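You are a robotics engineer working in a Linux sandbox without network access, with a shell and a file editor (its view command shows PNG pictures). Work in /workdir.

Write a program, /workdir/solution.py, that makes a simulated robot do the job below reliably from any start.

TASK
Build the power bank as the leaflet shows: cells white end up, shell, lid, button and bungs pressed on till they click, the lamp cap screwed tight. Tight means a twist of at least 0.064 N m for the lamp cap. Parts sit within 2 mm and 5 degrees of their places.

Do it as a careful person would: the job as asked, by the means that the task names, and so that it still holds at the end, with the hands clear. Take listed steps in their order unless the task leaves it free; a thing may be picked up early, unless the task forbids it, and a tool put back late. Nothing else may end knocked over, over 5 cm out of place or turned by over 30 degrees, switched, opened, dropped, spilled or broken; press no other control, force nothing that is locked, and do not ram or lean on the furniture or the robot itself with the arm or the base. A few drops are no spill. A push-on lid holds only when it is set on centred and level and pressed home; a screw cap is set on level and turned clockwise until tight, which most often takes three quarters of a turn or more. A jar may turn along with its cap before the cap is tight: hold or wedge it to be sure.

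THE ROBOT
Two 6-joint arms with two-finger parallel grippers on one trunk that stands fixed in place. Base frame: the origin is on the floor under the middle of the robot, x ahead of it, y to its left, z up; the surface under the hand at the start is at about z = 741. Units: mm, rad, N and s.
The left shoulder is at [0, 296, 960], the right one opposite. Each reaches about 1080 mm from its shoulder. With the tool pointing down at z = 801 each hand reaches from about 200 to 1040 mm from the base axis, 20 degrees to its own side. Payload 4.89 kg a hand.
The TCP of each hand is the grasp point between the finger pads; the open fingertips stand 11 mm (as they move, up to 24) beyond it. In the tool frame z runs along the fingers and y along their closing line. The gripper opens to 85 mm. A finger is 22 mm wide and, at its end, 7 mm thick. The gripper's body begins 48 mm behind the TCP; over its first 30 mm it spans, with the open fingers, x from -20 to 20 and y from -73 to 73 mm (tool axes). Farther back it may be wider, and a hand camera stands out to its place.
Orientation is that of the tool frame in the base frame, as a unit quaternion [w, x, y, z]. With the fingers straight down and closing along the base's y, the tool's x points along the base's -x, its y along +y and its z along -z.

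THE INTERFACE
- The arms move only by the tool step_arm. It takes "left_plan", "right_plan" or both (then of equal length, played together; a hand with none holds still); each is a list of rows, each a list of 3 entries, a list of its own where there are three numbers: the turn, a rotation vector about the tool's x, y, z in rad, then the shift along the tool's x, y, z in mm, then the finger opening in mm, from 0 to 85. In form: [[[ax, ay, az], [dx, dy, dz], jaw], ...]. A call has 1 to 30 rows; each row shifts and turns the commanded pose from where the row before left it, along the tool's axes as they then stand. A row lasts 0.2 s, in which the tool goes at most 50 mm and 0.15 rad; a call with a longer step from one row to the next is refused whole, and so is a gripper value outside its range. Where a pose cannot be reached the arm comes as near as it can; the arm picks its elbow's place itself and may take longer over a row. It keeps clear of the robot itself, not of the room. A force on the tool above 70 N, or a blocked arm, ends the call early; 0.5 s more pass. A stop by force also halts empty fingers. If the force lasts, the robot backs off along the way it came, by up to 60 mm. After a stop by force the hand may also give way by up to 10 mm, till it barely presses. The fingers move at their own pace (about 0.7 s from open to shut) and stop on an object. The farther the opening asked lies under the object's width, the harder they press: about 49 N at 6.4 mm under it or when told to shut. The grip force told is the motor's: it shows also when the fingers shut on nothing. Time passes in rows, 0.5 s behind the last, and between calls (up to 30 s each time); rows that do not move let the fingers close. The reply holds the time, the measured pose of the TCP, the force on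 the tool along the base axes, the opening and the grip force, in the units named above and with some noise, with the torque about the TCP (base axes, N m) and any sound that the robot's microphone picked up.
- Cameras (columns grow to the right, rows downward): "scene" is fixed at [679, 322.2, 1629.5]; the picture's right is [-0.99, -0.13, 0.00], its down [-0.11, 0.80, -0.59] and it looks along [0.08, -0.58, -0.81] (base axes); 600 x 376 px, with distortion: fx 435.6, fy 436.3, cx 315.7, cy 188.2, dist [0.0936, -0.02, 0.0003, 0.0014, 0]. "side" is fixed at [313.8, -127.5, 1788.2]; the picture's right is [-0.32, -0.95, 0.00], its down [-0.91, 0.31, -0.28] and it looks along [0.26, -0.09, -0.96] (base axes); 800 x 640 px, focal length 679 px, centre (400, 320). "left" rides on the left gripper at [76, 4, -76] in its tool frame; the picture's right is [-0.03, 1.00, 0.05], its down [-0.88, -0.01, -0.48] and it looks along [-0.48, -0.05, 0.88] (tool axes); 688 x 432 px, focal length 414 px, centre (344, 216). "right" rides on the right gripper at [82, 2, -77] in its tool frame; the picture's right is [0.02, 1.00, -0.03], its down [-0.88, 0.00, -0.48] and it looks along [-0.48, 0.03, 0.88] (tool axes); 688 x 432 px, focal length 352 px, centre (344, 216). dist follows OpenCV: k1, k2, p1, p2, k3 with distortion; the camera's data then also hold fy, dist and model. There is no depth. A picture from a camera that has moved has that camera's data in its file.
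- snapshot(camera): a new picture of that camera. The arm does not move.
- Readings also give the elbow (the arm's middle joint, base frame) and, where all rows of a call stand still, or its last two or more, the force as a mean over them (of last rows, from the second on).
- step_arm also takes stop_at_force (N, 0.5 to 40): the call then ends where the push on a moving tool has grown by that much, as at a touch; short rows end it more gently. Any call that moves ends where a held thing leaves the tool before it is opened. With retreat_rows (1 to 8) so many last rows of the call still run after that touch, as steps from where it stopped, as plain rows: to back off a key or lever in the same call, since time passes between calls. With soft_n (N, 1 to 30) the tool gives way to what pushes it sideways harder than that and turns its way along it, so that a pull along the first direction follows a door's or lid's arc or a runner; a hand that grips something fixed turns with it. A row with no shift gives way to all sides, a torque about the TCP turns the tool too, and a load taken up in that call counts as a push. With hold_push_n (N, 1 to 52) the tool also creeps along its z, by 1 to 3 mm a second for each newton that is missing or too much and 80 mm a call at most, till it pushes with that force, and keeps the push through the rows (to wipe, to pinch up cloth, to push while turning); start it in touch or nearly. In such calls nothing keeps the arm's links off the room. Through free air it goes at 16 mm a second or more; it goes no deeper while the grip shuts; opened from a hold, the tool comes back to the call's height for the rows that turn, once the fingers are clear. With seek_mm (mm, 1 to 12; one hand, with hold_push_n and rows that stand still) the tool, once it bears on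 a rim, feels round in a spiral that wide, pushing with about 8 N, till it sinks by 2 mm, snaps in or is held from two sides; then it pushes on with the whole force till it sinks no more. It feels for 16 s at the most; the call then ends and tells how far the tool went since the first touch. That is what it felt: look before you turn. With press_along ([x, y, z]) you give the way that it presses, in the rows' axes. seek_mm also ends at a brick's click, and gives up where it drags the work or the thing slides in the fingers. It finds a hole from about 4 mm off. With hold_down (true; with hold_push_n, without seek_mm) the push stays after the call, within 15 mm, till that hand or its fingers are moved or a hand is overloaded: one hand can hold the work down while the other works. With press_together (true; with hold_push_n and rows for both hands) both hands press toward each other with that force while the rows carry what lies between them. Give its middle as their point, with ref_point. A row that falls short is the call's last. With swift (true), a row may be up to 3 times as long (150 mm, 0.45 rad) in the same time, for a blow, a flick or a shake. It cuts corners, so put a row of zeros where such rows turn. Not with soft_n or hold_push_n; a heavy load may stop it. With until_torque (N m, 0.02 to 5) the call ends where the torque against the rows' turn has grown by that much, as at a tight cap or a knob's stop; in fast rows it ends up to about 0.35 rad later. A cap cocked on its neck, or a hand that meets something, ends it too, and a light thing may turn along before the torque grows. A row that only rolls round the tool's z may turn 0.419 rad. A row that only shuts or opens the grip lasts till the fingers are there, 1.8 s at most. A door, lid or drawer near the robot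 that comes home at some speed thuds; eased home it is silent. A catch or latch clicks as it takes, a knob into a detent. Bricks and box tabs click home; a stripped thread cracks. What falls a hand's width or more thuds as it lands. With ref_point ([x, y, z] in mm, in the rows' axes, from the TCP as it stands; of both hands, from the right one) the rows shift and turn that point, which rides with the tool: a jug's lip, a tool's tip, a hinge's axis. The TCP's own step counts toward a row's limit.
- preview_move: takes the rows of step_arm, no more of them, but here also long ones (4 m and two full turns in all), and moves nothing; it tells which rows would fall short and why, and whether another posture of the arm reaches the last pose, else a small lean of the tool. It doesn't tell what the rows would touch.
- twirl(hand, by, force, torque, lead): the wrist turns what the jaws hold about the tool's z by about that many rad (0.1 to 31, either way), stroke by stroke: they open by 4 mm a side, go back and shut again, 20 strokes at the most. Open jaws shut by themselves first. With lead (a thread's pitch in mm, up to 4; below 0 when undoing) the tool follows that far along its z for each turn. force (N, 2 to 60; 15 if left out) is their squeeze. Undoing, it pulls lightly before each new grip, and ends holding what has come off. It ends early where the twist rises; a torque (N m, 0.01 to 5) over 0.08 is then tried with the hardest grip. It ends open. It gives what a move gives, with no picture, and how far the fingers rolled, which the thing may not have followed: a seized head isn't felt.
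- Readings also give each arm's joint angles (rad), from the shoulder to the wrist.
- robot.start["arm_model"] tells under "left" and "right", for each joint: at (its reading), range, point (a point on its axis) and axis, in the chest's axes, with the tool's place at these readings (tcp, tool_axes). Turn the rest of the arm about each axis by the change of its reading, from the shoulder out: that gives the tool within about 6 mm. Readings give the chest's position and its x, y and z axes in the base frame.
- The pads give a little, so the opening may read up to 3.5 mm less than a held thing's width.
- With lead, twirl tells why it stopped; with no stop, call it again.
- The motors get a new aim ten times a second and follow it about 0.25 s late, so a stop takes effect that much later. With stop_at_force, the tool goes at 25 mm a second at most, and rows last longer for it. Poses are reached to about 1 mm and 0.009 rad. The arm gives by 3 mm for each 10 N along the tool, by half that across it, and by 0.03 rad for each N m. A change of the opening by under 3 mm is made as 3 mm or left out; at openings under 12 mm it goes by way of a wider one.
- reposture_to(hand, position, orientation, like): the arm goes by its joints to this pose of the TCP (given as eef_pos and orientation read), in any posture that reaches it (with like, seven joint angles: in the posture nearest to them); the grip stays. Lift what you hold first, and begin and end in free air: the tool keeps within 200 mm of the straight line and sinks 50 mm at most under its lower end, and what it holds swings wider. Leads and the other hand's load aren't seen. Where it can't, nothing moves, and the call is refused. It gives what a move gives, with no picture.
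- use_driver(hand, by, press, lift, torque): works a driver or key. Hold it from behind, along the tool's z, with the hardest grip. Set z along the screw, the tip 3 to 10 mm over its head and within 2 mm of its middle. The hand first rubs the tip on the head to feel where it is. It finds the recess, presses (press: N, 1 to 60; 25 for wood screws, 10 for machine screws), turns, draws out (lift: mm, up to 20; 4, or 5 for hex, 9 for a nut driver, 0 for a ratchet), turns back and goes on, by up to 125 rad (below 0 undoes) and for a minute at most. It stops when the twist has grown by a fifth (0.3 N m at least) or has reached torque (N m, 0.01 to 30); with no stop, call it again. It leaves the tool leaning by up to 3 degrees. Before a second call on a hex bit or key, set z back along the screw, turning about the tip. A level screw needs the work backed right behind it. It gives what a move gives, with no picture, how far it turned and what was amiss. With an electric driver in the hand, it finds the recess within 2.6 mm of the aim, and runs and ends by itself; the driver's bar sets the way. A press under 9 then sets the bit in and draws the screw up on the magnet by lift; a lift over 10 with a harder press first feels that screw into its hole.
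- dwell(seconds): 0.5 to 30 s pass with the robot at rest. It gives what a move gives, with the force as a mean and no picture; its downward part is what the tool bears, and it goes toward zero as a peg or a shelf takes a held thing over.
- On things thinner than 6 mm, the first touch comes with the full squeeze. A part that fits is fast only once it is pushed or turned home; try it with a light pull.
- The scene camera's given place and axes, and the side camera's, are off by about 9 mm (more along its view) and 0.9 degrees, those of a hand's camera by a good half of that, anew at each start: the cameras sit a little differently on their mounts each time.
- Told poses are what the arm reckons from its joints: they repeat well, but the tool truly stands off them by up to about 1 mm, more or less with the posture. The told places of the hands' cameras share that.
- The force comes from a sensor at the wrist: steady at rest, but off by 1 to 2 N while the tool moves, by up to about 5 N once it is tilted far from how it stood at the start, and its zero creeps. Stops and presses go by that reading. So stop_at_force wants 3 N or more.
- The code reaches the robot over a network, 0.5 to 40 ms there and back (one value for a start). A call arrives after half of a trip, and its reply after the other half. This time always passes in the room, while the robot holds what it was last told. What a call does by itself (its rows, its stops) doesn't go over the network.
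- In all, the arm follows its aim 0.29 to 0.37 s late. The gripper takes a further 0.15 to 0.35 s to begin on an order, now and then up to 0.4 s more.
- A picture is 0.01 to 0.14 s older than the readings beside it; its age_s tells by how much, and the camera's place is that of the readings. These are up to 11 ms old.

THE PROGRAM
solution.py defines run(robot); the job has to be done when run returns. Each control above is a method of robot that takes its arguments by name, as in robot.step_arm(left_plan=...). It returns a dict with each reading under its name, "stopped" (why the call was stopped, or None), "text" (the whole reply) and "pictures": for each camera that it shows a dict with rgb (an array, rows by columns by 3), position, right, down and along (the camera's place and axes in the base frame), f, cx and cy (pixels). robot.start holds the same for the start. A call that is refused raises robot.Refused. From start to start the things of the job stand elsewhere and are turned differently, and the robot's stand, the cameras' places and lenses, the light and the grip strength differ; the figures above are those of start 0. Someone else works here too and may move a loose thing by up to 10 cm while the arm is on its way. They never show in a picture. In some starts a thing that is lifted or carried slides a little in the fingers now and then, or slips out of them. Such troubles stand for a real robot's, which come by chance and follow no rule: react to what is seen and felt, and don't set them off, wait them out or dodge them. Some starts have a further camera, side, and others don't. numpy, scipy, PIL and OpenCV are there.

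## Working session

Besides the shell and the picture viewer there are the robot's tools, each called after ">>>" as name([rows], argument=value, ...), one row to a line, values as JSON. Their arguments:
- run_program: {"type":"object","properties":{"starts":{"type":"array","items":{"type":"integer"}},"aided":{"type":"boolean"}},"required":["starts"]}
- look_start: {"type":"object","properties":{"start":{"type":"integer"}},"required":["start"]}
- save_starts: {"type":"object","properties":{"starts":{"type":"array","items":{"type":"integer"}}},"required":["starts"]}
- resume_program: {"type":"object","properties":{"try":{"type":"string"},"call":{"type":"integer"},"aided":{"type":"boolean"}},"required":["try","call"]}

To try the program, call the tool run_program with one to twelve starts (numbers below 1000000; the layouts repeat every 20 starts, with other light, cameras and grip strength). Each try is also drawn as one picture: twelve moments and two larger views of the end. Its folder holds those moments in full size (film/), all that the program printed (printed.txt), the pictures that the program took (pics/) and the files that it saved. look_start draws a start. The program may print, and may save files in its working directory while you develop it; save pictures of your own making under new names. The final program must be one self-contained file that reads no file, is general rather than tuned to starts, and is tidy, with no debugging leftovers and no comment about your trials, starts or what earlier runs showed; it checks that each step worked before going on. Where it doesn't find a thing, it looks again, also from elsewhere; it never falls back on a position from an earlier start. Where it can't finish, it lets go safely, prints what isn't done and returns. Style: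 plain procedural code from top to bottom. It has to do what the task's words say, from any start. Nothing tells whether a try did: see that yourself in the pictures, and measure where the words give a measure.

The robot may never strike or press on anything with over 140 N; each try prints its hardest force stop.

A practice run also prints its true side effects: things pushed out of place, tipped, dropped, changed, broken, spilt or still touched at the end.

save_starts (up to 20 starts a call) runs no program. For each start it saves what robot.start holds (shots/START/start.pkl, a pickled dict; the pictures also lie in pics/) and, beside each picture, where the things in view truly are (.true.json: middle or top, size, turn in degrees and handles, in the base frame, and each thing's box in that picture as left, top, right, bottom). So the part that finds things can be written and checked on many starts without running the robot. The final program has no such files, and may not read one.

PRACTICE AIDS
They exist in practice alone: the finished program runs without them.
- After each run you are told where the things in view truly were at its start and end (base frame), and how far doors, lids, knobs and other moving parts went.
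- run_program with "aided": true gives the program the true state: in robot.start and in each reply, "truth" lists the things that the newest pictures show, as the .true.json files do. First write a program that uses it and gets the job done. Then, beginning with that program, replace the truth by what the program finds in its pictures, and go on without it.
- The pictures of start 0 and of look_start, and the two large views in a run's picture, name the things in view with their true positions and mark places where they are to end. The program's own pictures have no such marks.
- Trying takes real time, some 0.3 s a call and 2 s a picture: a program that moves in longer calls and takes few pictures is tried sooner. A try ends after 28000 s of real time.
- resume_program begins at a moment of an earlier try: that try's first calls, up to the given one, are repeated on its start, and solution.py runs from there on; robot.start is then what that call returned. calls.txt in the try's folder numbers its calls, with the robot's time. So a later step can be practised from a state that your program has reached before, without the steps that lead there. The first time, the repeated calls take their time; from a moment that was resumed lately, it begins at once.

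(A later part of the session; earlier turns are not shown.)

```bash
cd /workdir/dev; cat src/f_*.py src/g_*.py
```

```text
# ---------------------------------------------------------------- getting to know the bench

def heading_to(hand, point):
    out = point - STATE[hand]["base"]
    return np.arctan2(out[1], out[0])


def look_at(hand, target, yaw, tilt, distance, aside=0.0, low=False):
    """A picture of the target from that far and as near that side as reach and room allow, or None."""
    arm = STATE[hand]
    options = [(turn, lean) for turn in np.arange(-5, 6) * 0.25 for lean in np.arange(9) * 0.12]
    for turn, lean in sorted(options, key=lambda option: np.hypot(0.4 * option[0], option[1])):
        pose = spin(0, 0, yaw + turn) @ spin(0, tilt - lean, 0) @ DOWN
        pose[:3, 3] = target - apply(pose @ arm["mount"] @ arm["error"], [aside, -0.08 * distance, distance])
        pose = raised(pose, 85.0, np.array([[0, 0, 30, 20.0]]) if low else None)
        if room_gap(hand, pose, 85.0) > 12:
            travel(hand, pose, 85)
            return snap(hand)
    return None


def holder_in(view, z):
    """The holder's pose and scale as they seem on a level, or None."""
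    grey = channel(view, "grey")
    deck = np.array([[x, y, HOLDER_TOP] for x in (47, 60) for y in (-12, 0, 12)]
                    + [[x, 0, HOLDER_TOP] for x in (-42, -17, 8)])
    found = []
    for pose, size, count in grids(spots(view, z, 6, 1), (0.78, 1.25))[:12]:
        for place in (pose, pose @ spin(0, 0, np.pi)):
            place = place @ shift(-CELLS_X * size, 0, 0)
            points = apply(place, deck * size)
            shade = sample(grey, project(view, points)).mean() / np.median(grey)
            if shade < 0.6 and shows(view, points).all():
                found.append((shade - 0.15 * count, place, size))
    return min(found, key=lambda item: item[0])[1:] if found else None


def set_bench(holder):
    """Takes the table's height and the bench's direction from the holder in its jig."""
    STATE["table"] = holder[2, 3] - 2.3 - 10 * STATE["scale"]
    STATE["bench"] = upright([*holder[:2, 3], STATE["table"]], yaw_of(holder) + (np.pi if holder[1, 0] > 0 else 0))
    STATE["leaflet"] = STATE["bench"] @ EASEL, (-320, 0, -150), (320, 330, 0)
    STATE["things"] = [{"kind": "holder", "pose": holder, "fitted": True}]


def calibrate(hand):
    """Finds the error of the hand's camera from pictures of the holder from several sides.

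    Returns the holder's pose as this arm reckons it and the kit's scale.
    """
    take_turn(hand)
    arm, pose = STATE[hand], STATE["things"][0]["pose"]
    marks = np.array([[x + CELLS_X, y, 0] for x, y in CELL_GRID])
    middle = apply(pose, marks.mean(0))
    sights = []
    for yaw, tilt, distance, aside in ((1.45, 0.5, 225, 0), (1.2, 0.0, 225, 0), (0, 0.1, 330, -110), (0, 0.1, 230, 70),
                                       (-1.2, 0.0, 225, 0), (-1.45, 0.5, 225, 0)):
        view = look_at(hand, middle, heading_to(hand, middle) + yaw, tilt, distance, aside)
        found = view and holder_in(view, pose[2, 3])
        if found:
            sights.append((view, apply(found[0], marks * found[1])))
    sights = [(view, points) for view, points in sights
              if length(points - np.median([other for _, other in sights], axis=0)).max() < 19]
    if len(sights) < 4:
        raise Trouble(f"the {hand} camera saw the holder too seldom")
    spread = np.array([20, 20, 20, 0.1, 0.1, 5, 5, 5, 0.01, 0.01, 0.01])

    def unpack(x):
        x = x * spread
        return (upright(middle + x[:3], x[3]) @ shift(*-middle) @ pose, STATE["scale"] + x[4],
                arm["error"] @ shift(*x[5:8]) @ spin(*x[8:]))

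    def misses(x):
        place, size, error = unpack(x)
        return np.concatenate([(project(view, apply(place, marks * size), view["told"] @ error)
                                - project(view, points)).ravel() for view, points in sights] + [2 * x])

    scale = STATE["scale"]
    pose, STATE["scale"], arm["error"] = unpack(least_squares(misses, np.zeros(11), loss="soft_l1").x)
    pose, share, size, off = fit([view for view, _ in sights], PARTS["holder"]["loops"], pose, upright(middle, 0),
                                 [5, 5, 5, 0, 0, 0.05, 0.05, 5, 5, 5, 0.02, 0.02, 0.02], (5, 3, 2, 1.5))
    arm["error"], STATE["scale"] = arm["error"] @ off if share > 0.6 else np.eye(4), scale
    if share <= 0.6:
        raise Trouble(f"the {hand} camera's pictures of the holder do not agree")
    return pose, size


def find_holder():
    """Finds the holder, and with it the kit's scale, the bench and the right camera's error."""
    for x, y, yaw in ((740, -170, 0), (660, -280, 0), (760, -20, 0.3), (560, -150, 0), (850, -250, 0), (600, -400, 0)):
        view = look_at("right", np.array([x, y, STATE["table"]]), yaw, 0.2, 470)
        found = view and holder_in(view, STATE["table"] + 12)
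        if found:
            set_bench(found[0])
            try:
                pose, STATE["scale"] = calibrate("right")
                STATE["right"]["reckoning"] = np.eye(4)
                return set_bench(pose)
            except Trouble as trouble:
                print(trouble)
    raise Stuck("the cell holder was not found")


def enlist_left():
    """Finds how the left arm's reckoning differs from the right one's. Without that it stays idle."""
    try:
        pose, size = calibrate("left")
        STATE["left"]["reckoning"] = shift(*(pose - STATE["things"][0]["pose"])[:3, 3])
        note("left", six(invert(STATE["things"][0]["pose"]) @ pose), 100 * (size / STATE["scale"] - 1))
    except Trouble as trouble:
        print(trouble)


# ---------------------------------------------------------------- finding the parts

def hull_of(kind, pose=STANDING):
    return apply(pose, PARTS[kind]["hull"] * STATE["scale"])


def middle_of(kind, pose):
    corners = hull_of(kind)
    return apply(pose, (corners.min(0) + corners.max(0)) / 2)


def resting(kind, rest, point, yaw, lift=0.0):
    """The pose of a part that lies in this way with its middle over a point of the table."""
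    foot = min(0.0, hull_of(kind, rest)[:, 2].min())
    x, y, _ = middle_of(kind, rest)
    return upright([*point[:2], STATE["table"] + lift - foot], yaw) @ shift(-x, -y, 0) @ rest


def coat_of(kind):
    return [body * STATE["scale"] for body in PARTS[kind].get("coat", [PARTS[kind]["hull"]])]


def held_loops(kind):
    return PARTS[kind].get("held", PARTS[kind]["loops"])


def end_for_end(kind, pose):
    return pose @ shift(*2 * coat_of(kind)[0].mean(0)) @ DOWN


def padded(thing, margin):
    corners = hull_of(thing["kind"])
    return apply(thing["pose"], corners + margin * np.sign(np.round(corners - corners.mean(0), 3)))


def loose(kind):
    return [thing for thing in STATE["things"] if thing["kind"] == kind and not thing["fitted"]]


def fitted(kind):
    return [thing for thing in STATE["things"] if thing["kind"] == kind and thing["fitted"]]


def missing():
    return [kind for kind, part in PARTS.items() if len(loose(kind) + fitted(kind)) < part["count"]]


def forget(thing):
    STATE["things"] = [other for other in STATE["things"] if other is not thing]


def things_gap(balls, things):
    """The least distance from the balls to these things."""
    least = 99.0
    for thing in things:
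        local = apply(invert(thing["pose"]), balls[:, :3])
        if (length(local) - balls[:, 3]).min() < 125 + least:
            solids = np.array(PARTS[thing["kind"]]["solids"])[:, None] * STATE["scale"]
            outside = np.abs(local - solids[..., :3]) - solids[..., 3:6]
            beside = outside[..., :2] + solids[..., 6:]
            beside = length(np.maximum(beside, 0)) + np.minimum(beside.max(-1), 0) - solids[..., 6]
            both = np.stack([beside, outside[..., 2]], -1)
            least = min(least, (length(np.maximum(both, 0)) + np.minimum(both.max(-1), 0) - balls[:, 3]).min())
    return least


def blob_guesses(kind, view):
    """Poses whose silhouettes cover a patch of the part's colour."""
    part = PARTS[kind]
    mask = cv2.morphologyEx(painted(view, part["colour"]).astype(np.uint8), cv2.MORPH_OPEN, np.ones((2, 2)))
    for contour in cv2.findContours(mask, cv2.RETR_EXTERNAL, cv2.CHAIN_APPROX_SIMPLE)[0]:
        blob = cv2.convexHull(contour).astype(np.float32) - 0.5
        area, (centre, _, _) = cv2.contourArea(blob), cv2.minAreaRect(blob)
        for rest in part["sought"] if area > 25 else []:
            start = on_level(view, centre, middle_of(kind, resting(kind, rest, (0, 0), 0))[2])

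            def misfit(x):
                outline = silhouette(view, hull_of(kind, resting(kind, rest, start[:2] + x[:2], x[2] / 30)))
                common = cv2.intersectConvexConvex(blob, outline)[0]
                return 1 - common / (area + cv2.contourArea(outline) - common)

            first = min((np.array([0, 0, 30 * yaw]) for yaw in np.arange(0, np.pi, 0.2)), key=misfit)
            if misfit(first) < 0.62:
                best = minimize(misfit, first, method="Nelder-Mead",
                                options={"initial_simplex": first + 3 * np.eye(4, 3), "xatol": .3, "fatol": .01})
                if best.fun < 0.45:
                    yield resting(kind, rest, start[:2] + best.x[:2], best.x[2] / 30)


def shade(view, pose, marks):
    """How bright these points of a part show against the table; hidden ones count as in between."""
    points, grey = apply(pose, marks * STATE["scale"]), channel(view, "grey")
    return np.where(shows(view, points), sample(grey, project(view, points)) / np.median(grey[::8, ::8]), 0.7).mean()


def guesses(kind, view):
    """The poses at which a picture seems to show such a part."""
    table, scale = STATE["table"], STATE["scale"]
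    if "sought" in PARTS[kind]:
        yield from blob_guesses(kind, view)
    if kind == "cell":
        for point in spots(view, table + 2 + 64 * scale, 7 * scale, 1):
            pose = resting(kind, STANDING, point, 0, 2)
            if painted(view, "purple")[paint(view, hull_of(kind, pose)) > 0].mean() > 0.1:
                yield pose
    if kind == "board":
        for stand in STATE["stands"][-3:]:
            for middle in (-42, 0, 42):
                yield ranked([view], PORTS, [
                    resting(kind, STANDING, apply(stand, [(middle + x) * scale, y, 0]), yaw_of(stand) + yaw, 4)
                    for x in range(-10, 11) for y in range(-6, 7) for yaw in (-0.1, 0, 0.1)])[0]
    if kind == "lid":
        for point in spots(view, table + 17 * scale, 8.4 * scale, 1)[:30]:
            poses = [upright([*point[:2], table], yaw) @ shift(-NECK_X * scale, 0, 0) for yaw in np.arange(0, 6.28, 0.03)]
            if shade(view, poses[0], circle(19, 11.5, NECK_X)) < 0.6:
                yield min(poses, key=lambda pose: shade(view, pose, box(80, 48, 11.5, 11.5, 24)))
    if kind == "cap":
        for point in spots(view, table + 11 * scale, 13.5 * scale, 1)[:40]:
            yield resting(kind, STANDING, point, 0)
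    if kind == "spacer":
        for pose, _, _ in grids(spots(view, table + 5 + 10 * scale, 5.4 * scale, -1), (0.93 * scale, 1.07 * scale))[:12:4]:
            yield resting(kind, STANDING, pose[:3, 3], yaw_of(pose), 5)


def upside_down(views, shell):
    """Whether the shell's large letters, which belong above the small ones, show below them."""
    rows = np.array([[[x, 27.5, side * z] for x in range(-44, 45)] for side in (1, -1) for z in (6, 8, 10, 12, 19)])
    middle, evidence = shell @ shift(*middle_of("shell", STANDING)), 0.0
    for view in views:
        source = apply(invert(middle), eye(view)[:3, 3])
        points = apply(middle, rows * [1, np.sign(source[1]), 1] * STATE["scale"])
        seen = shows(view, points).all(0)
        if abs(source[1]) > 30 + 0.35 * length(source) and seen.mean() > 0.5:
            shades = sample(view["rgb"], project(view, points))[:, seen, 0].mean(1).reshape(2, 5)
            above, below = shades[:, :4].mean(1) - shades[:, 4]
            evidence += below - above
    return evidence > 5


def refined(kind, views, pose, reaches=(6, 3, 2), askew=False):
    """A part's pose fitted to the pictures, and the share of its outline that they bear out."""
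    axes = upright(middle_of(kind, pose), yaw_of(pose))
    if askew:
        return fit(views, held_loops(kind), pose, axes, [4, 4, 1.5, 0.04, 0.04, 0.1], reaches)[:2]
    standing = tilt_of(pose) < 0.5
    lean = 0.04 if standing and kind in CARDS else 0
    lift = 4.0 if kind in ("spacer", "plate") else 2.0 if standing and kind == "cell" else 0.3
    turn = 0 if standing and PARTS[kind]["turns"] is ALL_ROUND else 0.15
    pose, share, _, _ = fit(views, PARTS[kind]["loops"], pose, axes, [6, 6, lift, 0, lean, turn], reaches)
    if lean:
        top = shift(*2 * middle_of(kind, STANDING))
        pose = upright((pose @ top)[:3, 3], yaw_of(pose)) @ invert(top)
    if kind == "shell" and upside_down(views, pose):
        pose = end_for_end(kind, pose)
    return pose, share


def detect(kind, views):
    """All that looks like this part, as (pose, share), the likeliest first."""
    found = []
    for view in views:
        for pose in guesses(kind, view):
            middle = middle_of(kind, pose)
            if on_bench(view, middle) and not any(length(middle - middle_of(kind, other)) < 9 and share > 0.75
                                                  for other, share in found):
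                pose, share = refined(kind, [view], pose)
                if share > 0.5:
                    found.append(refined(kind, [v for v in views if v is view or shows(v, hull_of(kind, pose)).mean() > .6],
                                         pose, (5, 3, 2)))
    best = []
    for pose, share in sorted(found, key=lambda item: -item[1]):
        if share > 0.4 and all(length(middle_of(kind, pose) - middle_of(kind, other)) > 15 for other, _ in best):
            best.append((pose, share))
    return best


def on_bench(view, point):
    """Whether a point lies over the free table and not behind the leaflet, whose drawings look like parts."""
    x, y, _ = apply(invert(STATE["bench"]), point)
    leaflet, low, high = STATE["leaflet"]
    source, end = apply(invert(leaflet), [eye(view)[:3, 3], point])
    crossing = source + (end - source) * source[2] / (source[2] - end[2])
    drawn = end[2] < 0 < source[2] and low[0] < crossing[0] < high[0] and low[1] < crossing[1] < high[1]
    return not drawn and -600 < x < WALL_X and FRONT_Y < y < WALL_Y


def find_leaflet(views):
    """Narrows the room kept for the leaflet to where its edges show. Tells whether they did."""
    def edges(size):
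        return [loop(rectangle(420, 297, 0, 0, 148.5) * size / STATE["scale"], "grey")]

    pose = ranked(views, edges(1), [STATE["bench"] @ upright([0, y, 0], yaw) @ spin(1.08, 0, 0)
                                    for y in range(160, 240) for yaw in np.arange(-0.04, 0.041, 0.01)])[0]
    grown = ranked(views, edges(1), [pose @ shift(x, 0, 0) @ np.diag([size, size, 1, 1]) for x in range(-150, 151, 3)
                                     for size in np.arange(0.88, 1.125, 0.01)])[0]
    size, pose[:3, 3] = length(grown[:3, 0]), grown[:3, 3]
    pose, share, _, _ = fit(views, edges(size), pose, upright(pose[:3, 3], yaw_of(pose)), [5, 5, 0, 0.02, 0, 0.02])
    if share > 0.5:
        STATE["leaflet"] = pose, (-212 * size, -3, -150), (212 * size, 300 * size, 1)
    return share > 0.5


def add_loose(kind, pose, share=1.0, **more):
    STATE["things"].append({"kind": kind, "pose": pose, "share": share, "fitted": False, "askew": False, "fetched": False,
                            **more})


def unclaimed(kind, pose):
    """Whether no known thing stands where this part seems to be."""
    middle = np.array([[*middle_of(kind, pose)[:2], STATE["table"] + z, 0] for z in (3, 8, 12, 30)])
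    return things_gap(middle, STATE["things"]) > 1.5


def take_stock(views):
    """Lists the missing parts that the pictures show, but for those that may have fallen."""
    for kind in missing():
        for pose, share in [] if kind in STATE["astray"] else detect(kind, views):
            wanted = PARTS[kind]["count"] - len(fitted(kind)) - len(loose(kind))
            if unclaimed(kind, pose) and (wanted > 0 or wanted > -2 and share > 0.7):
                add_loose(kind, pose, share)
                if kind in CARDS:
                    STATE["stands"].append(pose)


def survey():
    """Looks the whole table over, from other places each time. Returns the pictures."""
    take_turn("right")
    bench, (turn, nudge) = STATE["bench"], ((0, 0), (0.5, 40), (-0.5, -40), (1.2, 0))[STATE["surveys"] % 4]
    STATE["surveys"] += 1
    views = [look_at("right", apply(bench, [x + nudge, y + nudge / 2, 0]), yaw_of(bench) + np.pi / 2 + turn, 0.25, 440)
             for x, y in ((-310, -170), (-310, 150), (-30, 150), (250, 150), (250, -170), (-30, -170))]
    return [view for view in views if view]


def find_parts():
    """Finds the leaflet and lists the loose parts."""
    found = False
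    for _ in range(2):
        if missing() or not found:
            views = survey()
            found = found or find_leaflet(views)
            take_stock(views)
            note("missing", missing(), found, STATE["scale"], STATE["table"])


# ---------------------------------------------------------------- finding a part that has fallen or been moved

def stray_paint(kind, view):
    """The picture as 1 where the part's colour shows on no known one of its kind, 0 where it may be hidden, else -1."""
    evidence = -np.float32(view["free"])
    for thing in STATE["things"]:
        paint(view, padded(thing, 0), evidence, -0.2)
    mask = cv2.morphologyEx(np.uint8(painted(view, PARTS[kind]["colour"])), cv2.MORPH_CLOSE, np.ones((3, 3)))
    cv2.drawContours(evidence, cv2.findContours(mask, cv2.RETR_EXTERNAL, cv2.CHAIN_APPROX_SIMPLE)[0], -1, 1, -1)
    for thing in loose(kind) + fitted(kind):
        paint(view, padded(thing, 2), evidence, 0)
    return {**view, "rgb": evidence}


def stray_points(marked):
    """For each patch of colour, the point on its line of sight that the other pictures bear out best."""
    heights, points = np.arange(2, 125, 2), []
    blurred = [cv2.blur(view["rgb"], (7, 7)) for view in marked]
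    for view in marked:
        _, _, stats, centres = cv2.connectedComponentsWithStats(np.uint8(view["rgb"] > 0))
        for centre in centres[1:][stats[1:, cv2.CC_STAT_AREA] > 25]:
            ray = np.array([on_level(view, centre, STATE["table"] + z) for z in heights])
            votes = sum(sample(image, project(other, ray)) for other, image in zip(marked, blurred)) - heights / 120
            point = ray[votes > votes.max() - 0.15].mean(0)
            if votes.max() > 0.3 and on_bench(view, point):
                points.append((votes.max(), point))
    points.sort(key=lambda item: -item[0])
    return [point for i, (_, point) in enumerate(points) if all(length(point - other) > 9 for _, other in points[:i])]


def silhouette_fit(kind, marked, point, rounds):
    """The pose near a point in which the part best covers its colour in the pictures, and how well it does."""
    coat = coat_of(kind)
    corners, centre = np.vstack(coat), coat[0].mean(0)
    radius, patches = length(corners - centre).max(), []
    for view in marked:
        zoom = 28 / radius * length(eye(view)[:3, 3] - point) / view["f"]
        offset = 40 - zoom * project(view, point)
        patches.append({**view, "f": zoom * view["f"], "centre": zoom * view["centre"] + offset,
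                        "rgb": cv2.warpAffine(view["rgb"], np.column_stack([zoom * np.eye(2), offset]), (80, 80))})
    evidence = np.array([patch["rgb"] for patch in patches])
    coloured, bare = np.maximum(evidence, 0).ravel(), np.maximum(-evidence, 0).ravel()

    def placed(turn, x):
        return shift(*point + radius * x[:3]) @ spin(*x[3:]) @ turn @ shift(*-centre)

    def overlap(pose):
        cover = np.zeros_like(evidence)
        for patch, mask in zip(patches, cover):
            for body in coat:
                paint(patch, apply(pose, body), mask)
        above = apply(pose, corners)[:, 2].min() - STATE["table"]
        return cover.ravel() @ coloured / (1 + coloured.sum() + cover.ravel() @ bare) - 0.01 * abs(min(above, 4))

    groups = [[spin(0, 0, yaw) @ rest @ flip for yaw in ALL_ROUND]
              for rest in (STANDING, ON_END, ON_SIDE) for flip in (STANDING, spin(np.pi, 0, 0) if rest is not ON_END else DOWN)]
    groups += [[spin(*turn) for turn in Rotation.random(100, random_state=seed).as_rotvec()] for seed in range(3)]
    poses = []
    for group in groups:
        x = np.zeros(6)
        turn = max(group, key=lambda turn: overlap(placed(turn, x)))
        for stride in (0.2, -0.08)[:rounds]:
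            x = minimize(lambda x: -overlap(placed(turn, x)), x, method="Nelder-Mead",
                         options={"initial_simplex": x + stride * np.eye(7, 6), "maxfev": 160}).x
        poses.append(placed(turn, x))
    pose = max(poses, key=overlap)
    return pose, overlap(pose)


def end_contrast(kind, views, pose):
    """How clearly the pictures show the marks of the part's end where this pose has them."""
    bright, dark, facing = PARTS[kind]["ends"]
    points, contrast = apply(pose, np.array([bright, dark]) * STATE["scale"]), 0.0
    for view in views:
        slant = facing * unit(eye(view)[:3, 3] - points[1].mean(0)) @ pose[:3, 2] if facing else 1
        if slant > 0.3 and shows(view, points).all():
            high, low = sample(channel(view, "grey"), project(view, points)).mean(1)
            contrast = max(contrast, (high - low) / (high + low))
    return contrast


def right_way_round(kind, views, pose):
    """Of the poses with the same silhouette, the one that the marks show, or else the handiest."""
    both = [pose, end_for_end(kind, pose)]
    if "ends" in PARTS[kind]:
        note("ends", *[end_contrast(kind, views, pose) for pose in both])
        pose = max(both, key=lambda pose: end_contrast(kind, views, pose))
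    if kind == "divider":
        pose = max(both, key=lambda pose: pose[:3, 2] @ (unit(STATE["right"]["base"] - pose[:3, 3]) + [0, 0, 3]))
    if kind == "shell":
        pose = both[int(upside_down(views, pose))]
    if kind == "plate":
        pose = min(both, key=tilt_of)
    if PARTS[kind]["turns"] is ALL_ROUND:
        pose = pose @ spin(0, 0, np.arctan2(pose[2, 1], pose[2, 0]))
    return pose


def sightings(kind, views, near=None):
    """Where the pictures show such a part that is not on the list, however it lies, as (pose, merit), best first.

    Near a given point, each is worked out with care.
    """
    found = []
    if "colour" in PARTS[kind]:
        marked = [stray_paint(kind, view) for view in views]
        points = [point for point in stray_points(marked) if near is None or length((point - near)[:2]) < 50]
        found = [silhouette_fit(kind, marked, point, 0) for point in points[:25]]
        if found and near is not None:
            found = [silhouette_fit(kind, marked, points[np.argmax([merit for _, merit in found])], 2)]
    else:
        for view in views:
            for pose, _ in detect(kind, [view])[:3]:
                sight = unit(eye(view)[:3, 3] - pose[:3, 3])
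                pose = ranked(views, PARTS[kind]["loops"], [shift(*way * sight) @ pose for way in range(-8, 40)])[0]
                if unclaimed(kind, pose) and (near is None or length((pose[:3, 3] - near)[:2]) < 50):
                    found.append(fit([v for v in views if shows(v, hull_of(kind, pose)).mean() > 0.5],
                                     PARTS[kind]["loops"], pose, pose, [4, 4, 4, 0.1, 0.1, 0.1])[:2])
    return sorted(found, key=lambda item: -item[1])


def look_round(point, turns, tilt, distance, low=False):
    take_turn("right")
    views = [look_at("right", point, heading_to("right", point) + turn, tilt, distance, low=low) for turn in turns]
    return [view for view in views if view]


def examine(kind, point):
    """The pose of the part at this point from close pictures all round it, or None if it is not there."""
    views = look_round(point, (2.3, 0.8, -0.8, -2.3), -0.3, 190 + length(np.ptp(hull_of(kind), axis=0)), low=True)
    for pose, merit in sightings(kind, views, point)[:1]:
        note("examined", kind, merit, six(invert(STATE["bench"]) @ pose)[:3], np.degrees(tilt_of(pose)))
        if merit > 0.55:
            return right_way_round(kind, views, refined(kind, views, right_way_round(kind, views, pose), (3, 2), True)[0])
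    return None


def search(kind, point):
    """Looks for a part round this point, then all over the table, and puts it on the list."""
    seen = []
    for attempt in range(3):
        views = survey() if attempt else look_round(np.r_[point[:2], STATE["table"] + 20], (1.1, 0, -1.1), 0.2, 360)
        for pose, merit in sightings(kind, views)[:3]:
            middle = middle_of(kind, pose)
            if merit > 0.3 and all(length(middle - other) > 20 for other in seen):
                seen.append(middle)
                pose = examine(kind, middle)
                if pose is not None:
                    return adopt(kind, pose)
    raise Trouble(f"the {kind} is not to be seen")


def adopt(kind, pose, fetched=False):
    """Lists a part as it was found, as standing if it nearly does."""
    level = upright(middle_of(kind, pose), yaw_of(pose)) @ shift(*-middle_of(kind, STANDING))
    askew = length(hull_of(kind, pose) - hull_of(kind, level)).max() > (4 if kind in CARDS else 2.5)
    if abs(level[2, 3] - STATE["table"]) < 2:
        level[2, 3] = STATE["table"]
    add_loose(kind, pose if askew else level, askew=askew, fetched=fetched)
```

```bash
cd /workdir/dev; cat src/h_*.py src/i_*.py src/j_*.py; cat hook.py build.sh mkresume.py ed.py
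```

```text
# ---------------------------------------------------------------- choosing a grip

def grip_of(hold):
    """The tool's pose in the part's frame."""
    scale = STATE["scale"]
    tool = DOWN @ spin(0, hold["tilt"], 0)
    pad = apply(tool, [[x, 0, tip_depth(hold["width"] * scale) - z] for x in range(-11, 12) for z in range(30)])
    lift = hold["low"] * scale - pad[:, 2].min()
    middle = pad[pad[:, 2] + lift <= hold["high"] * scale, 0].mean()
    place = upright([*np.multiply(hold["point"], scale), lift], hold["yaw"])
    return invert(hold["frame"]) @ place @ shift(hold["aside"] - middle, 0, 0) @ tool


def jaw_for(hold):
    return min(85.0, hold["width"] * STATE["scale"] + hold["spare"])


def hand_gap(tool, jaw, things):
    """The room in mm that the hand has to spare from the table and these things."""
    balls = moved_balls(tool, hand_balls(jaw))
    large = balls[:, 3] > 10
    balls[:, 3] += 3 * large
    return min((balls[:, 2] - balls[:, 3] - 12 * large).min() - STATE["table"] + 2.5, things_gap(balls, things))


def backed(tool, distance):
    return tool @ shift(0, 0, -distance)


def holds_of(thing):
    """The holds on a thing. If it lies askew, the same faces may also be taken from whichever side is up."""
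    kind, holds = thing["kind"], PARTS[thing["kind"]]["holds"]
    for plain in [way for way in holds if thing["askew"] and way["tilt"] == way["aside"] == 0]:
        centre = invert(plain["frame"]) @ upright([*plain["point"], (plain["low"] + plain["high"]) / 2], plain["yaw"])
        up = (thing["pose"] @ centre)[2]
        frame = invert(centre @ spin(0, np.arctan2(up[0], up[2]), 0))
        (x, y, z), frame[:3, 3] = -frame[:3, 3], 0
        heights = apply(frame, PARTS[kind]["hull"])[:, 2]
        low = max(z - 7, heights.min() + min(1.5, np.ptp(heights) - 2.5))
        holds = holds + hold(plain["width"], low, z + 1, [(x, y)], BOTH_WAYS, STEEP + FLAT + (-.57, -.75), (0, -3, 3),
                             plain["cost"], frame=frame, spare=9, squeeze=plain["squeeze"], fetch=plain["fetch"])
    return holds


def access(hand, kind, pose, hold, others):
    """The best way to have this hold on a part at this pose, as (cost, tool pose); the cost is infinite if there is none."""
    jaw, grip = jaw_for(hold), grip_of(hold)
    best = np.inf, None
    for turn in PARTS[kind]["turns"]:
        tool = pose @ spin(0, 0, turn) @ grip
        if tool[2, 2] > -0.4 or abs(tool[2, 1]) > 0.7:
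            continue
        cost = 0.3 * abs(roll_of(hand, tool)) + 10 * abs(tool[2, 1])
        cost += sum(6 / (1 + (length(apply(snag, PADS) - apply(tool, PADS)).mean() / 12) ** 2) for snag in STATE["snags"])
        room = cost < best[0] and min(room_gap(hand, place, jaw) for place in (tool, raised(backed(tool, LOOK_BACK), jaw)))
        if room > 5:
            gap = min(hand_gap(backed(tool, back), jaw, others) for back in (0, 12, 25, 45))
            own = things_gap(moved_balls(tool, hand_balls(jaw)), [{"kind": kind, "pose": pose}])
            cost += 0.2 * max(0, 20 - room) + 2 * max(0, 3 - gap) + 0.1 * max(0, 10 - gap)
            if min(gap, own) > 0.3 and cost < best[0]:
                best = cost, tool
    return best


def plan(thing, goals, fetching=False):
    """The best hand and hold to take a thing to one of the goals, or None."""
    kind, others = thing["kind"], [other for other in STATE["things"] if other is not thing]
    best = {"cost": np.inf}
    for hold in sorted(holds_of(thing), key=lambda hold: hold["cost"]):
        for hand, extra in (("right", 0), ("left", 3 if fetching or kind in CARDS else np.inf)):
            cost = hold["cost"] + extra + STATE[hand]["shy"]
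            if cost < best["cost"] and "reckoning" in STATE[hand] and (fetching or not hold["fetch"]):
                taking, take = access(hand, kind, thing["pose"], hold, others)
                for goal, far in goals:
                    if cost + taking + far < best["cost"]:
                        putting, put = access(hand, kind, goal, hold, others)
                        if cost + taking + far + putting < best["cost"]:
                            best = {"cost": cost + taking + far + putting, "hand": hand, "hold": hold, "take": take,
                                    "goal": put @ invert(grip_of(hold))}
    return best if "hand" in best else None


# ---------------------------------------------------------------- picking up and setting down

def close_looks(hand, hover, jaw):
    """Two pictures of what lies before the hand at this pose: one from the side, then one from there."""
    high = backed(hover, (raised(hover, jaw) - hover)[2, 3] / -hover[2, 2])
    views = []
    for roll in sorted((1.3, -1.3, 0.7, -0.7), key=lambda roll: (-abs(roll), abs(roll_of(hand, hover) + roll))):
        side = raised(high @ spin(0, 0, roll), jaw)
        if not views and room_gap(hand, side, jaw) > 8:
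            travel(hand, side, jaw)
            views.append(snap(hand))
    travel(hand, hover, jaw)
    return views + [snap(hand)]


def make_ready(hand, thing):
    take_turn(hand)
    if not STATE[hand]["calibrated"]:
        forget(thing)
        calibrate(hand, thing)
        STATE["things"].append(thing)


def pick_up(thing, way):
    """Takes a thing in the planned way, after a close look at it."""
    kind, hand, hold = thing["kind"], way["hand"], way["hold"]
    width, grip = hold["width"] * STATE["scale"], invert(thing["pose"]) @ way["take"]
    views = close_looks(hand, backed(way["take"], LOOK_BACK), 85)
    pose, _ = refined(kind, views, thing["pose"], (10, 5, 3, 2))
    share = refined(kind, views[-1:], pose, (2,))[1]
    note(kind, hand, hold["tilt"], hold["aside"], "cost", way["cost"], "share", share, six(invert(thing["pose"]) @ pose), "z", pose[2, 3] - STATE["table"])
    take = pose @ grip
    if share < 0.35:
        take_stock(kind, views[-1:], [thing])
        raise Trouble(f"the {kind} is not where it was seen")
    thing["pose"] = pose
    for other in missing():
        take_stock(other, views, [])
    if length(take[:3, 3] - way["take"][:3, 3]) > 5:
        raise Trouble(f"the {kind} lies otherwise than it seemed")
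    set_jaw(hand, jaw_for(hold))
    settle(hand, backed(take, 30))
    if glide(hand, take, 4, stop_at_force=6):
        raise Trouble(f"the fingers met something at the {kind}")
    note("last look", share, refined(kind, [snap(hand)], pose, (3, 2))[1])
    set_jaw(hand, width - hold["squeeze"])
    note("grip", opening(hand) - width, STATE["reply"][hand + "_force"])
    least = (width + STATE[hand]["jaw"]) / 2
    if not max(least, width - 3.5) < opening(hand) < width + 2.5:
        set_jaw(hand, jaw_for(hold))
        raise Trouble(f"the fingers did not get the {kind}")
    miss = invert(told(hand)) @ take
    STATE[hand]["load"] = {
        "kind": kind, "hold": hold, "least": least, "down": down_in_hand(hand),
        "balls": np.column_stack([hull_of(kind), np.full(len(hull_of(kind)), 2.0)]),
        "grip": shift(miss[0, 3], 0, miss[2, 3]) @ spin(0, rotation_vector(miss)[1], 0) @ invert(grip_of(hold))}
    forget(thing)
    glide(hand, shift(0, 0, 25) @ take, 5)


def down_in_hand(hand):
    """The angle from the fingers' direction to straight down."""
    return np.arctan2(*-STATE[hand]["aim"][2, [0, 2]])


def look_in_hand(hand):
    """Measures how far the load has slid and turned between the pads."""
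    load = STATE[hand]["load"]
    kind, grip, card = load["kind"], load["grip"], load["kind"] in CARDS
    view = {**snap(hand), "told": STATE[hand]["mount"]}
    loops = PARTS[kind].get("held", PARTS[kind]["loops"])
    pivot = shift(*apply(grip, 2 * middle_of(kind, STANDING))) if card else shift(0, 0, tip_depth(opening(hand)) - 8)
    downs = np.linspace(load["down"], down_in_hand(hand), 1 + int(15 * abs(load["down"] - down_in_hand(hand))))
    start = ranked([view], loops, [shift(*apply(spin(0, down, 0), [0, 0, way])) @ pivot @ spin(0, turn, 0) @ invert(pivot) @ grip
                                   for way in np.arange(-14, 20, 0.5) for down in downs
                                   for turn in (np.arange(-0.1, 0.101, 0.01) if card else [0])])[0]
    axes, aside = pivot @ spin(0, downs.mean(), 0), 2.0 * (len(downs) > 1)
    slid, share, _, _ = fit([view], loops, start, axes, [aside, 0.3, 3, 0.003, 0.05 * card, 0.003], (4, 2, 2))
    turned, better, _, _ = fit([view], loops, start, axes, [3, 0.3, 3, 0.003, 0.1, 0.003], (12, 6, 3, 2))
    f = lambda g: six(invert(axes) @ g @ invert(grip) @ axes)[[0, 1, 2, 4]]; note("in hand", share, f(slid), better, f(turned))
    if better > max(share + 0.25, 0.55):
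        slid = turned
    if card or length(hull_of(kind, slid) - hull_of(kind, grip)).max() > 2.2:
        load["grip"] = slid


def holding_at(hand, pose):
    """The tool's pose that brings the load to this pose."""
    return pose @ invert(STATE[hand]["load"]["grip"])


def let_go(hand):
    """Opens the fingers and draws them off the load. Returns where that was left."""
    load, tool = STATE[hand]["load"], told(hand)
    STATE[hand]["load"] = None
    set_jaw(hand, jaw_for(load["hold"]))
    glide(hand, backed(STATE[hand]["aim"], 45), 9)
    return tool @ load["grip"]


def free_places(kind, rests):
    """Poses for the part where a fresh picture shows bare table before the holder, each with a cost."""
    take_turn("right")
    bench, radius = STATE["bench"], length(np.ptp(hull_of(kind), axis=0)[:2]) / 2 + 25
    view = look_at("right", apply(bench, [-60, -210, 0]), yaw_of(bench) + np.pi / 2, 0.25, 440)
    image = np.log(cv2.GaussianBlur(view["rgb"], (0, 0), 1.2) + 25)
    edges = cv2.morphologyEx(image, cv2.MORPH_GRADIENT, np.ones((3, 3))).max(2) > 0.06
    places = []
    for x in range(-300, 201, 25):
        for y in range(-280, -119, 20):
            ring = apply(bench, circle(radius, 0, x, y))
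            if shows(view, ring).all() and things_gap(np.array([[*ring.mean(0), radius]]), STATE["things"]) > 5:
                places.append((200 * edges[paint(view, ring) > 0].mean() + np.hypot(x + 80, y + 200) / 200, x, y))
    note("free", np.array(sorted(places)[:3]).ravel())
    yaws = (0,) if PARTS[kind]["turns"] is ALL_ROUND else np.arange(12) * np.pi / 6
    return [(resting(kind, rest, apply(bench, [x, y, 0]), yaw), cost + extra)
            for rest, extra in rests for cost, x, y in sorted(places)[:12:3] for yaw in yaws]


def set_down(hand, goal):
    """Lowers the load till it stands on the table and lets go."""
    kind = STATE[hand]["load"]["kind"]
    travel(hand, holding_at(hand, shift(0, 0, 50) @ goal))
    look_in_hand(hand)
    settle(hand, holding_at(hand, shift(0, 0, 8) @ goal), 10)
    glide(hand, holding_at(hand, shift(0, 0, -6) @ goal), 1, stop_at_force=4)
    pose = let_go(hand)
    note("set down", six(invert(goal) @ pose))
    STATE["things"].append({"kind": kind, "pose": goal, "share": 1.0, "fitted": False, "fetched": True})


def fetch(thing):
    """Brings a thing to a free place, upright if that can be done."""
    kind, pose = thing["kind"], thing["pose"]
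    rests = [(STANDING, 0)] + ([(PARTS[kind]["rests"][-1], 15)] if tilt_of(pose) > 0.5 else [])
    way = plan(thing, free_places(kind, rests), fetching=True)
    if way is None:
        raise Trouble(f"no hand gets at the {kind}")
    make_ready(way["hand"], thing)
    pick_up(thing, way)
    set_down(way["hand"], way["goal"])


# ---------------------------------------------------------------- building

def goal_of(step):
    """Where the step's part belongs: on its base as that was seen, squared with the holder."""
    base, holder = fitted(step["base"])[0]["pose"], fitted("holder")[0]["pose"]
    return upright(base[:3, 3], yaw_of(holder)) @ shift(*np.multiply(step["place"], STATE["scale"]))


def left_reckoning(hover):
    """How far off the right arm's reckoning the left arm finds the work."""
    cell = fitted("cell")[-1]["pose"]
    views = close_looks("left", hover, 85)
    pose, share, _, _ = fit(views, PARTS["cell"]["loops"][1:], cell, cell, [3, 3, 3], (9, 4, 2))
    note("left", share, (pose - cell)[:3, 3])
    if share < 0.6:
        raise Trouble("the left camera does not make out the cells")
    return pose @ invert(cell)


def height_over(hand, goal):
    return ((told(hand) @ STATE[hand]["load"]["grip"])[2, 3] - goal[2, 3]) / STATE["scale"]


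def press(hand):
    """Pushes straight down, harder and harder. Tells whether the load snapped home."""
    for force, feeling in ((15, {}), (22, {"seek_mm": 2.5}), (30, {}), (40, {}), (50, {})):
        if STATE["sounds"]:
            break
        aim = STATE[hand]["aim"]
        follow(hand, [aim] * 6, hold_push_n=force, press_along=(-aim[2, :3]).tolist(), **feeling)
        note("press", force, STATE["reply"][hand + "_force"], (told(hand) - aim)[:3, 3], STATE["sounds"])
    return bool(STATE["sounds"])


def insert(hand, step, goal):
    """Lowers the load into its place, feeling round for it if it stands up on something."""
    entry = step["entry"] * STATE["scale"] + 3
    STATE["sounds"] = []
    for x, y in PROBES:
        if x == y == 0:
            travel(hand, raised(holding_at(hand, goal), STATE[hand]["jaw"], load_balls(hand)))
            look_in_hand(hand)
        put = holding_at(hand, goal)
        put = shift(*(x * np.cross(put[:3, 1], [0, 0, -1]) + y * put[:3, 1])) @ put
        settle(hand, shift(0, 0, entry) @ put, 8)
        glide(hand, shift(0, 0, -3 - step["push"] / 3) @ put, 1.2, stop_at_force=step["push"])
        note("down", x, y, height_over(hand, goal), STATE["reply"].get("heard"))
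        if height_over(hand, goal) < step["seated"] or STATE["sounds"]:
            if step["finish"] != "click" or press(hand):
                note("in", height_over(hand, goal))
                return
        glide(hand, shift(0, 0, entry + 3) @ put, 5)
    raise Trouble(f"the {step['kind']} does not go in")


def screw(hand):
    """Turns the cap till the wrist feels it tight."""
    for _ in range(3):
        STATE["reply"] = STATE["robot"].twirl(hand=hand, by=15.0, force=25, torque=0.16, lead=1.0)
        resync(hand)
        note("twirl", STATE["reply"]["fingers rolled"], STATE["reply"]["stopped"])
        if STATE["reply"]["stopped"]:
            return
    raise Trouble("the cap does not get tight")


def inspect(hand, kind, goal):
    """Looks whether the part sits at its goal. Returns its pose as seen."""
    views = close_looks(hand, backed(STATE[hand]["aim"], 25), 85)
    loops = PARTS[kind].get("held", PARTS[kind]["loops"])[kind == "cell":]
    if kind in CARDS:
        start = ranked(views, loops, [goal @ spin(0, lean, 0) for lean in np.arange(-0.07, 0.071, 0.005)])[0]
        pose, share, _, _ = fit(views, loops, start, goal, [0.3, 1, 2, 0, 0.03, 0.02])
    else:
        pose, share, _, _ = fit(views, loops, goal, goal, [2, 2, 2, 0, 0, 0.03])
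    note("SEEN", kind, share, six(invert(goal) @ pose))
    return pose


def choose(kind, goal):
    """The loose part that is best to take, and the way to take it straight to the goal, if there is one."""
    for turn, nudge in ((0.5, 40), (-0.5, -40), (1.2, 0)):
        if not loose(kind):
            survey("right", turn, nudge)
    if not loose(kind):
        raise Stuck(f"no loose {kind} is to be seen")
    likely = sorted(loose(kind), key=lambda thing: -thing["share"])[:PARTS[kind]["count"] - len(fitted(kind))]
    options = [(plan(thing, [(goal, 0)]), thing) for thing in likely]
    way, thing = min(options, key=lambda option: option[0]["cost"] if option[0] else np.inf)
    return thing, way


def fit_part(step):
    """One go at a step. Tells whether the part is now in place, not just brought nearer."""
    kind = step["kind"]
    thing, way = choose(kind, goal_of(step))
    if way is None or way["cost"] > 7 and kind not in CARDS and not thing.get("fetched"):
        fetch(thing)
        return False
    hand, offset = way["hand"], np.eye(4)
    make_ready(hand, thing)
    if hand == "left":
        offset = left_reckoning(backed(way["goal"] @ grip_of(way["hold"]), LOOK_BACK))
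    pick_up(thing, way)
    insert(hand, step, offset @ way["goal"])
    if step["finish"] == "screw":
        screw(hand)
    let_go(hand)
    pose = invert(offset) @ inspect(hand, kind, offset @ way["goal"])
    pose[2, 3] = way["goal"][2, 3]
    STATE["things"].append({"kind": kind, "pose": pose, "fitted": True})
    return True


def clear_hands():
    """Puts down what a hand still holds, and draws the hands up."""
    for hand in OTHER:
        arm = STATE[hand]
        if arm["load"]:
            glide(hand, raised(arm["aim"], arm["jaw"], load_balls(hand)), 10)
            mark(); raise Stuck("holding")
        elif raised(arm["aim"], 85)[2, 3] > arm["aim"][2, 3] + 1:
            glide(hand, backed(arm["aim"], 45), 9)


def carry_out(step):
    for _ in range(7):
        try:
            if fit_part(step):
                return
        except Trouble as trouble:
            print(trouble)
            note("TROUBLE", trouble, STATE["reply"]["stopped"], STATE["reply"].get("heard"))
            clear_hands()
            if "slipped" in str(trouble):
                point = STATE["lost"]
                for yaw in (0.9, -0.9):
                    take_turn("right"); look_at("right", np.r_[point[:2], STATE["table"] + 20], yaw, 0.2, 300)
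            mark()
    raise Stuck(f"the {step['kind']} could not be fitted")


def build():
    try:
        for step in STEPS[sum(thing["fitted"] for thing in STATE["things"]) - 1:]:
            mark()
            carry_out(step)
    except (Stuck, Trouble) as trouble:
        print("not done:", trouble)
    for hand in OTHER:
        park(hand)


def run(robot):
    STATE.update(robot=robot, reply=robot.start, table=741.0, scale=1.0, stands=[], sounds=[], knocks=0)
    for hand in OTHER:
        STATE[hand] = read_arm(robot.start, hand)
        note_parked(hand)
    for hand in OTHER:
        park(hand)
    find_holder()
    survey("right")
    if missing():
        note("missing", missing())
        survey("right", 0.5, 40)
    note({k: len(loose(k)) for k in PARTS if len(loose(k)) != PARTS[k]["count"]}, STATE["scale"], STATE["table"])
    build()


import pickle as _pickle, time as _time
np.set_printoptions(precision=2, suppress=True, linewidth=160)
_C = {"call": 0, "truth": None}
class _Spy:
    def __init__(self, robot):
        self._robot, self.start, self.Refused = robot, robot.start, robot.Refused
    def __getattr__(self, name):
        def call(**k):
            r = getattr(self._robot, name)(**k)
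            _C["call"] += 1
            _C["truth"] = r.get("truth")
            if name == "snapshot":
                _C["raw"] = r["pictures"][k["camera"]]["rgb"]
            else:
                with open("log.txt", "a") as f:
                    h = "left" if "left_plan" in k or k.get("hand") == "left" else "right"
                    extra = [l for l in r["text"].split("\n") if not l.startswith(("time_s", "left_", "right_", "chest")) and "joints allow" not in l]
                    print(_C["call"], name[:5], h[0], {a: b for a, b in k.items() if "plan" not in a} or "", r["time_s"], r[h + "_eef_pos"], "F", r[h + "_force"], "M", r[h + "_moment"], "o", r[h + "_opening"], r[h + "_grasp_force"], " | ".join(extra), file=f)
            return r
        return call
def _state():
    state = {k: v for k, v in STATE.items() if k not in ("robot", "reply")}
    state["reply"] = {k: v for k, v in STATE["reply"].items() if k not in ("pictures", "arm_model")}
    for h in ("left", "right"):
        if state[h]["load"]:
            state[h] = {**state[h], "load": {k: v for k, v in state[h]["load"].items() if k != "view"}}
    return state
_snap = snap
def snap(hand):
    view = _snap(hand)
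    raw = {k: view[k] for k in ("hand", "told", "f", "centre", "jaw")}
    raw["png"] = cv2.imencode(".png", _C["raw"])[1]
    import inspect as _i
    tag = "/".join(f.function for f in _i.stack(0)[1:4])
    _pickle.dump({"view": raw, "state": _state(), "truth": _C["truth"], "tag": tag}, open("v%04d.pkl" % _C["call"], "wb"))
    return view
def mark(name=""):
    _pickle.dump(_state(), open("s%04d.pkl" % _C["call"], "wb"))
def note(*a):
    with open("notes.txt", "a") as f:
        print(_C["call"], *[round(float(x), 2) if isinstance(x, (float, np.floating)) else x for x in a], file=f)
def six(pose):
    return np.r_[pose[:3, 3], np.degrees(rotation_vector(pose))].round(1)
_run = run
def run(robot):
    spy = _Spy(robot)
    if "_RESUME" in globals():
        _C["call"] = _RESUME[0]
        STATE.update(_pickle.loads(_RESUME[1]), robot=spy)
        if "right_eef_pos" in robot.start:
            STATE["reply"] = robot.start
        for h in ("left", "right"):
            STATE[h].setdefault("sent", STATE[h]["aim"]); STATE[h].setdefault("trim", np.eye(4))
            if "parked" not in STATE[h]:
                a = STATE[h]["aim"]; STATE[h]["aim"] = rolled_pose(h, np.array([370, 450 if h == "left" else -170, 1230.0]), np.array([0, 0, -1.0]), 0); note_parked(h); STATE[h]["aim"] = a
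        return globals().get("resumed", build)()
    return _run(spy)
#!/bin/bash
# build.sh [extra files...] : solution.py = src/*.py + extras
cd /workdir/dev; cat src/*.py "$@" > ../solution.py; python3 -m py_compile ../solution.py && rm -rf ../__pycache__
import sys,glob
d=glob.glob(f'/workdir/runs/{int(sys.argv[1]):03d}_start'+(sys.argv[3] if len(sys.argv)>3 else '*'))[0]; n=int(sys.argv[2])
open('/workdir/dev/resume.py','w').write('\n_RESUME = (%d, %r)\n'%(n,open(f'{d}/s{n:04d}.pkl','rb').read()))
def edit(p,*pairs):
    s=open('/workdir/dev/src/'+p).read()
    for a,b in zip(pairs[::2],pairs[1::2]):
        if isinstance(a,tuple):
            i=s.index(a[0]); j=s.index(a[1],i) if a[1] else len(s); s=s[:i]+b+s[j:]
        else:
            assert s.count(a)==1,(a,s.count(a)); s=s.replace(a,b)
    open('/workdir/dev/src/'+p,'w').write(s)
```

```bash
cd /workdir/dev; cat off.py w.py show.py z.py st.py; ls ../runs | tail -40
```

```text
import glob, pickle, sys, os, time
exec(''.join(open(f).read() for f in sorted(glob.glob('/workdir/dev/src/*.py'))))
np.set_printoptions(precision=2, suppress=True, linewidth=160)
def load(path):
    d = pickle.load(open(path, 'rb'))
    STATE.clear(); STATE.update(d['state'])
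    return d['view']
def bgr(view): return np.ascontiguousarray(view['rgb'][..., ::-1])
def sheet(ims, cols, out='/workdir/dev/v.png', sc=1):
    ims = [cv2.resize(i, None, fx=sc, fy=sc, interpolation=cv2.INTER_CUBIC if sc > 1 else cv2.INTER_AREA) for i in ims]
    H = max(i.shape[0] for i in ims); W = max(i.shape[1] for i in ims)
    ims = [cv2.copyMakeBorder(i, 0, H - i.shape[0], 0, W - i.shape[1], 0) for i in ims]
    while len(ims) % cols: ims.append(ims[0] * 0)
    cv2.imwrite(out, np.vstack([np.hstack(ims[j:j + cols]) for j in range(0, len(ims), cols)]))
TRUTH = pickle.load(open('/workdir/dev/truth.pkl', 'rb'))
def folder(s): return glob.glob(f'/workdir/runs/0[01][901]_start{s}')[-1]
def views(s, tag=None):
    out = []
    for f in sorted(glob.glob(folder(s) + '/v*.pkl')):
        d = pickle.load(open(f, 'rb'))
        t = d['state'].get('tag') or 'calib'
        if tag is None or t == tag:
            out.append((t, d['view'], d['state']))
    return out
def use(state): STATE.clear(); STATE.update(state)
def views(s, tag=None):
    out = []; white = {}
    for f in sorted(glob.glob(folder(s) + '/v*.pkl')):
        d = pickle.load(open(f, 'rb'))
        t = d['state'].get('tag') or 'calib'
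        h = d['view']['hand']
        if h not in white or tag is None or t == tag or (not isinstance(tag, str) and t in tag):
            use(d['state'])
            if h in white: STATE[h]['white'] = white[h]
            v = prepared(d['view']); white[h] = STATE[h]['white']
            if tag is None or t == tag or (not isinstance(tag, str) and t in tag):
                out.append((t, v, d['state']))
    return out
def bgr(view): return np.ascontiguousarray(np.clip(view['rgb'][..., ::-1], 0, 255).astype(np.uint8))
NAMES = {'purple cell': 'cell', 'fibre divider': 'divider', 'charging board': 'board', 'cell spacer': 'spacer', 'contact plate': 'plate', 'case shell': 'shell', 'case lid': 'lid', 'lamp cap': 'cap', 'button cap': 'button'}
def tpose(t):
    c = t['centre']; return upright([c[0], c[1], t['foot_top_z'][0]], np.radians(t['yaw']))
def draw(im, view, loops, pose, col=(0, 0, 255), k=1, o=(0, 0)):
    for pts, n, l in outline_samples(view, eye(view), pose, STATE['scale'], loops):
        for p in (project(view, apply(pose, pts * STATE['scale'])) - o + .5) * k - .5:
            cv2.circle(im, (int(p[0] * 8), int(p[1] * 8)), 8, col, -1, cv2.LINE_AA, 3)
def crop(view, loops, pose, r, n=340):
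    c = apply(pose, np.vstack([l['points'] for l in loops]).mean(0) * STATE['scale']); x, y = project(view, c); k = n / 2 / r
    M = np.array([[k, 0, -(x - r - .5) * k - .5], [0, k, -(y - r - .5) * k - .5]])
    im = cv2.warpAffine(bgr(view), M, (n, n), flags=cv2.INTER_CUBIC); draw(im, view, loops, pose, k=k, o=(x - r, y - r)); return im
def rundir(r, s='*'): return glob.glob(f'/workdir/runs/{r:03d}_start{s}')[0]
def V(d, n):
    d = pickle.load(open(f'{d}/v{n:04d}.pkl', 'rb')); use(d['state']); v = d['view']
    v['rgb'] = cv2.imdecode(v.pop('png'), 1); v = prepared(v); v['tag'] = d['tag']; v['truth'] = d['truth']; v['n'] = n
    return v
def nums(d): return [int(f[-8:-4]) for f in sorted(glob.glob(d + '/v????.pkl'))]
def six(pose): return np.r_[pose[:3, 3], np.degrees(rotation_vector(pose))].round(1)
def note(*a): print(*a)
def label(im, t): cv2.putText(im, str(t), (4, 14), 0, .5, (0, 255, 255)); return im
exec(open('/workdir/dev/off.py').read())
def S(r,s,n=None):
    d=rundir(r,s); f=sorted(glob.glob(d+'/s????.pkl'))[-1] if n is None else f'{d}/s{n:04d}.pkl'
    use(pickle.load(open(f,'rb'))); STATE.setdefault('knocks',0); return int(f[-8:-4])
def B(p): return apply(invert(STATE['bench']),p).round()
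def parked():
    for h in OTHER:
        STATE[h]['aim']=rolled_pose(h,np.array([370,450 if h=='left' else -170,1230.]),np.array([0,0,-1.]),0); note_parked(h)
def surveys(old=True):
    for s in range(20,40) if old else []:
        vs=views(s,'survey'); use(vs[-1][2]); yield s,[v[1] for v in vs]
    for d in sorted(glob.glob('/workdir/runs/02[68]_*')):
        vs=[]
        for n in nums(d):
            v=V(d,n)
            if 'survey' in v['tag']: vs.append(v)
            if len(vs)==6: break
        yield int(d.split('start')[1]),vs
# show.py run start cols scale n1 n2 ...
exec(open('/workdir/dev/off.py').read())
d=rundir(int(sys.argv[1]),sys.argv[2]); ns=[int(a) for a in sys.argv[5:]]
ims=[label(bgr(V(d,n)),n) for n in ns]; sheet(ims,int(sys.argv[3]),sc=float(sys.argv[4]))
# z.py run start cols n:x,y,r ...   zoomed crops
exec(open('/workdir/dev/off.py').read())
d=rundir(int(sys.argv[1]),sys.argv[2]); ims=[]
for a in sys.argv[4:]:
    n,_,c=a.partition(':'); v=V(d,int(n)); im=bgr(v)
    if c:
        c=[float(q) for q in c.split(',')]
        if len(c)==4: c=[*project(v,np.array(c[:3])),c[3]]
        x,y,r=c; k=160/r; im=cv2.warpAffine(im,np.array([[k,0,-(x-r)*k],[0,k,-(y-r)*k]]),(320,320),flags=cv2.INTER_CUBIC)
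    ims.append(label(im,n))
sheet(ims,int(sys.argv[3]))
import glob,re,sys,collections
R=collections.defaultdict(list); LL=collections.defaultdict(list); PK=collections.defaultdict(list)
for d in sorted(sum([glob.glob(f'/workdir/runs/{int(a):03d}_*') for a in sys.argv[1:]],[])):
    k=None
    for l in open(d+'/notes.txt'):
        w=l.split()
        if len(w)>3 and w[2] in('left','right') and 'cost' in l: k=w[1]; pr=[];dn=[]; snd=''
        elif w[1]=='last': LL[k].append(float(w[4]))
        elif w[1]=='down': dn.append(float(w[4]))
        elif w[1]=='press': pr.append(w[2]); snd=l[l.rindex('['):].strip()
        elif w[1]=='in' and len(w)==3:
            PK[k].append(len(dn))
            if k!='cell': R[k].append('%.1f'%dn[-1]+('>%s>%.1f'%(pr[-1],float(w[2])) if pr else '')+('' if snd in("['snap']",'') else snd))
for k in PK: print(k,'pecks',dict(collections.Counter(PK[k])),'last',sorted(LL[k])[:4],' '.join(R[k]))
013_start21
014_start21
015_start21
016_start21
017_start21
018_start21
019_start21
020_start21
021_start21
022_start21
023_start21
024_start42
024_start44
024_start54
024_start57
025_start42
025_start44
025_start54
025_start57
026_start60
026_start62
026_start65
026_start71
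026_start74
026_start77
027_start21
027_start74
027_start77
028_start83
028_start86
028_start87
028_start88
028_start89
028_start90
028_start92
028_start93
028_start95
028_start96
028_start98
028_start99
```

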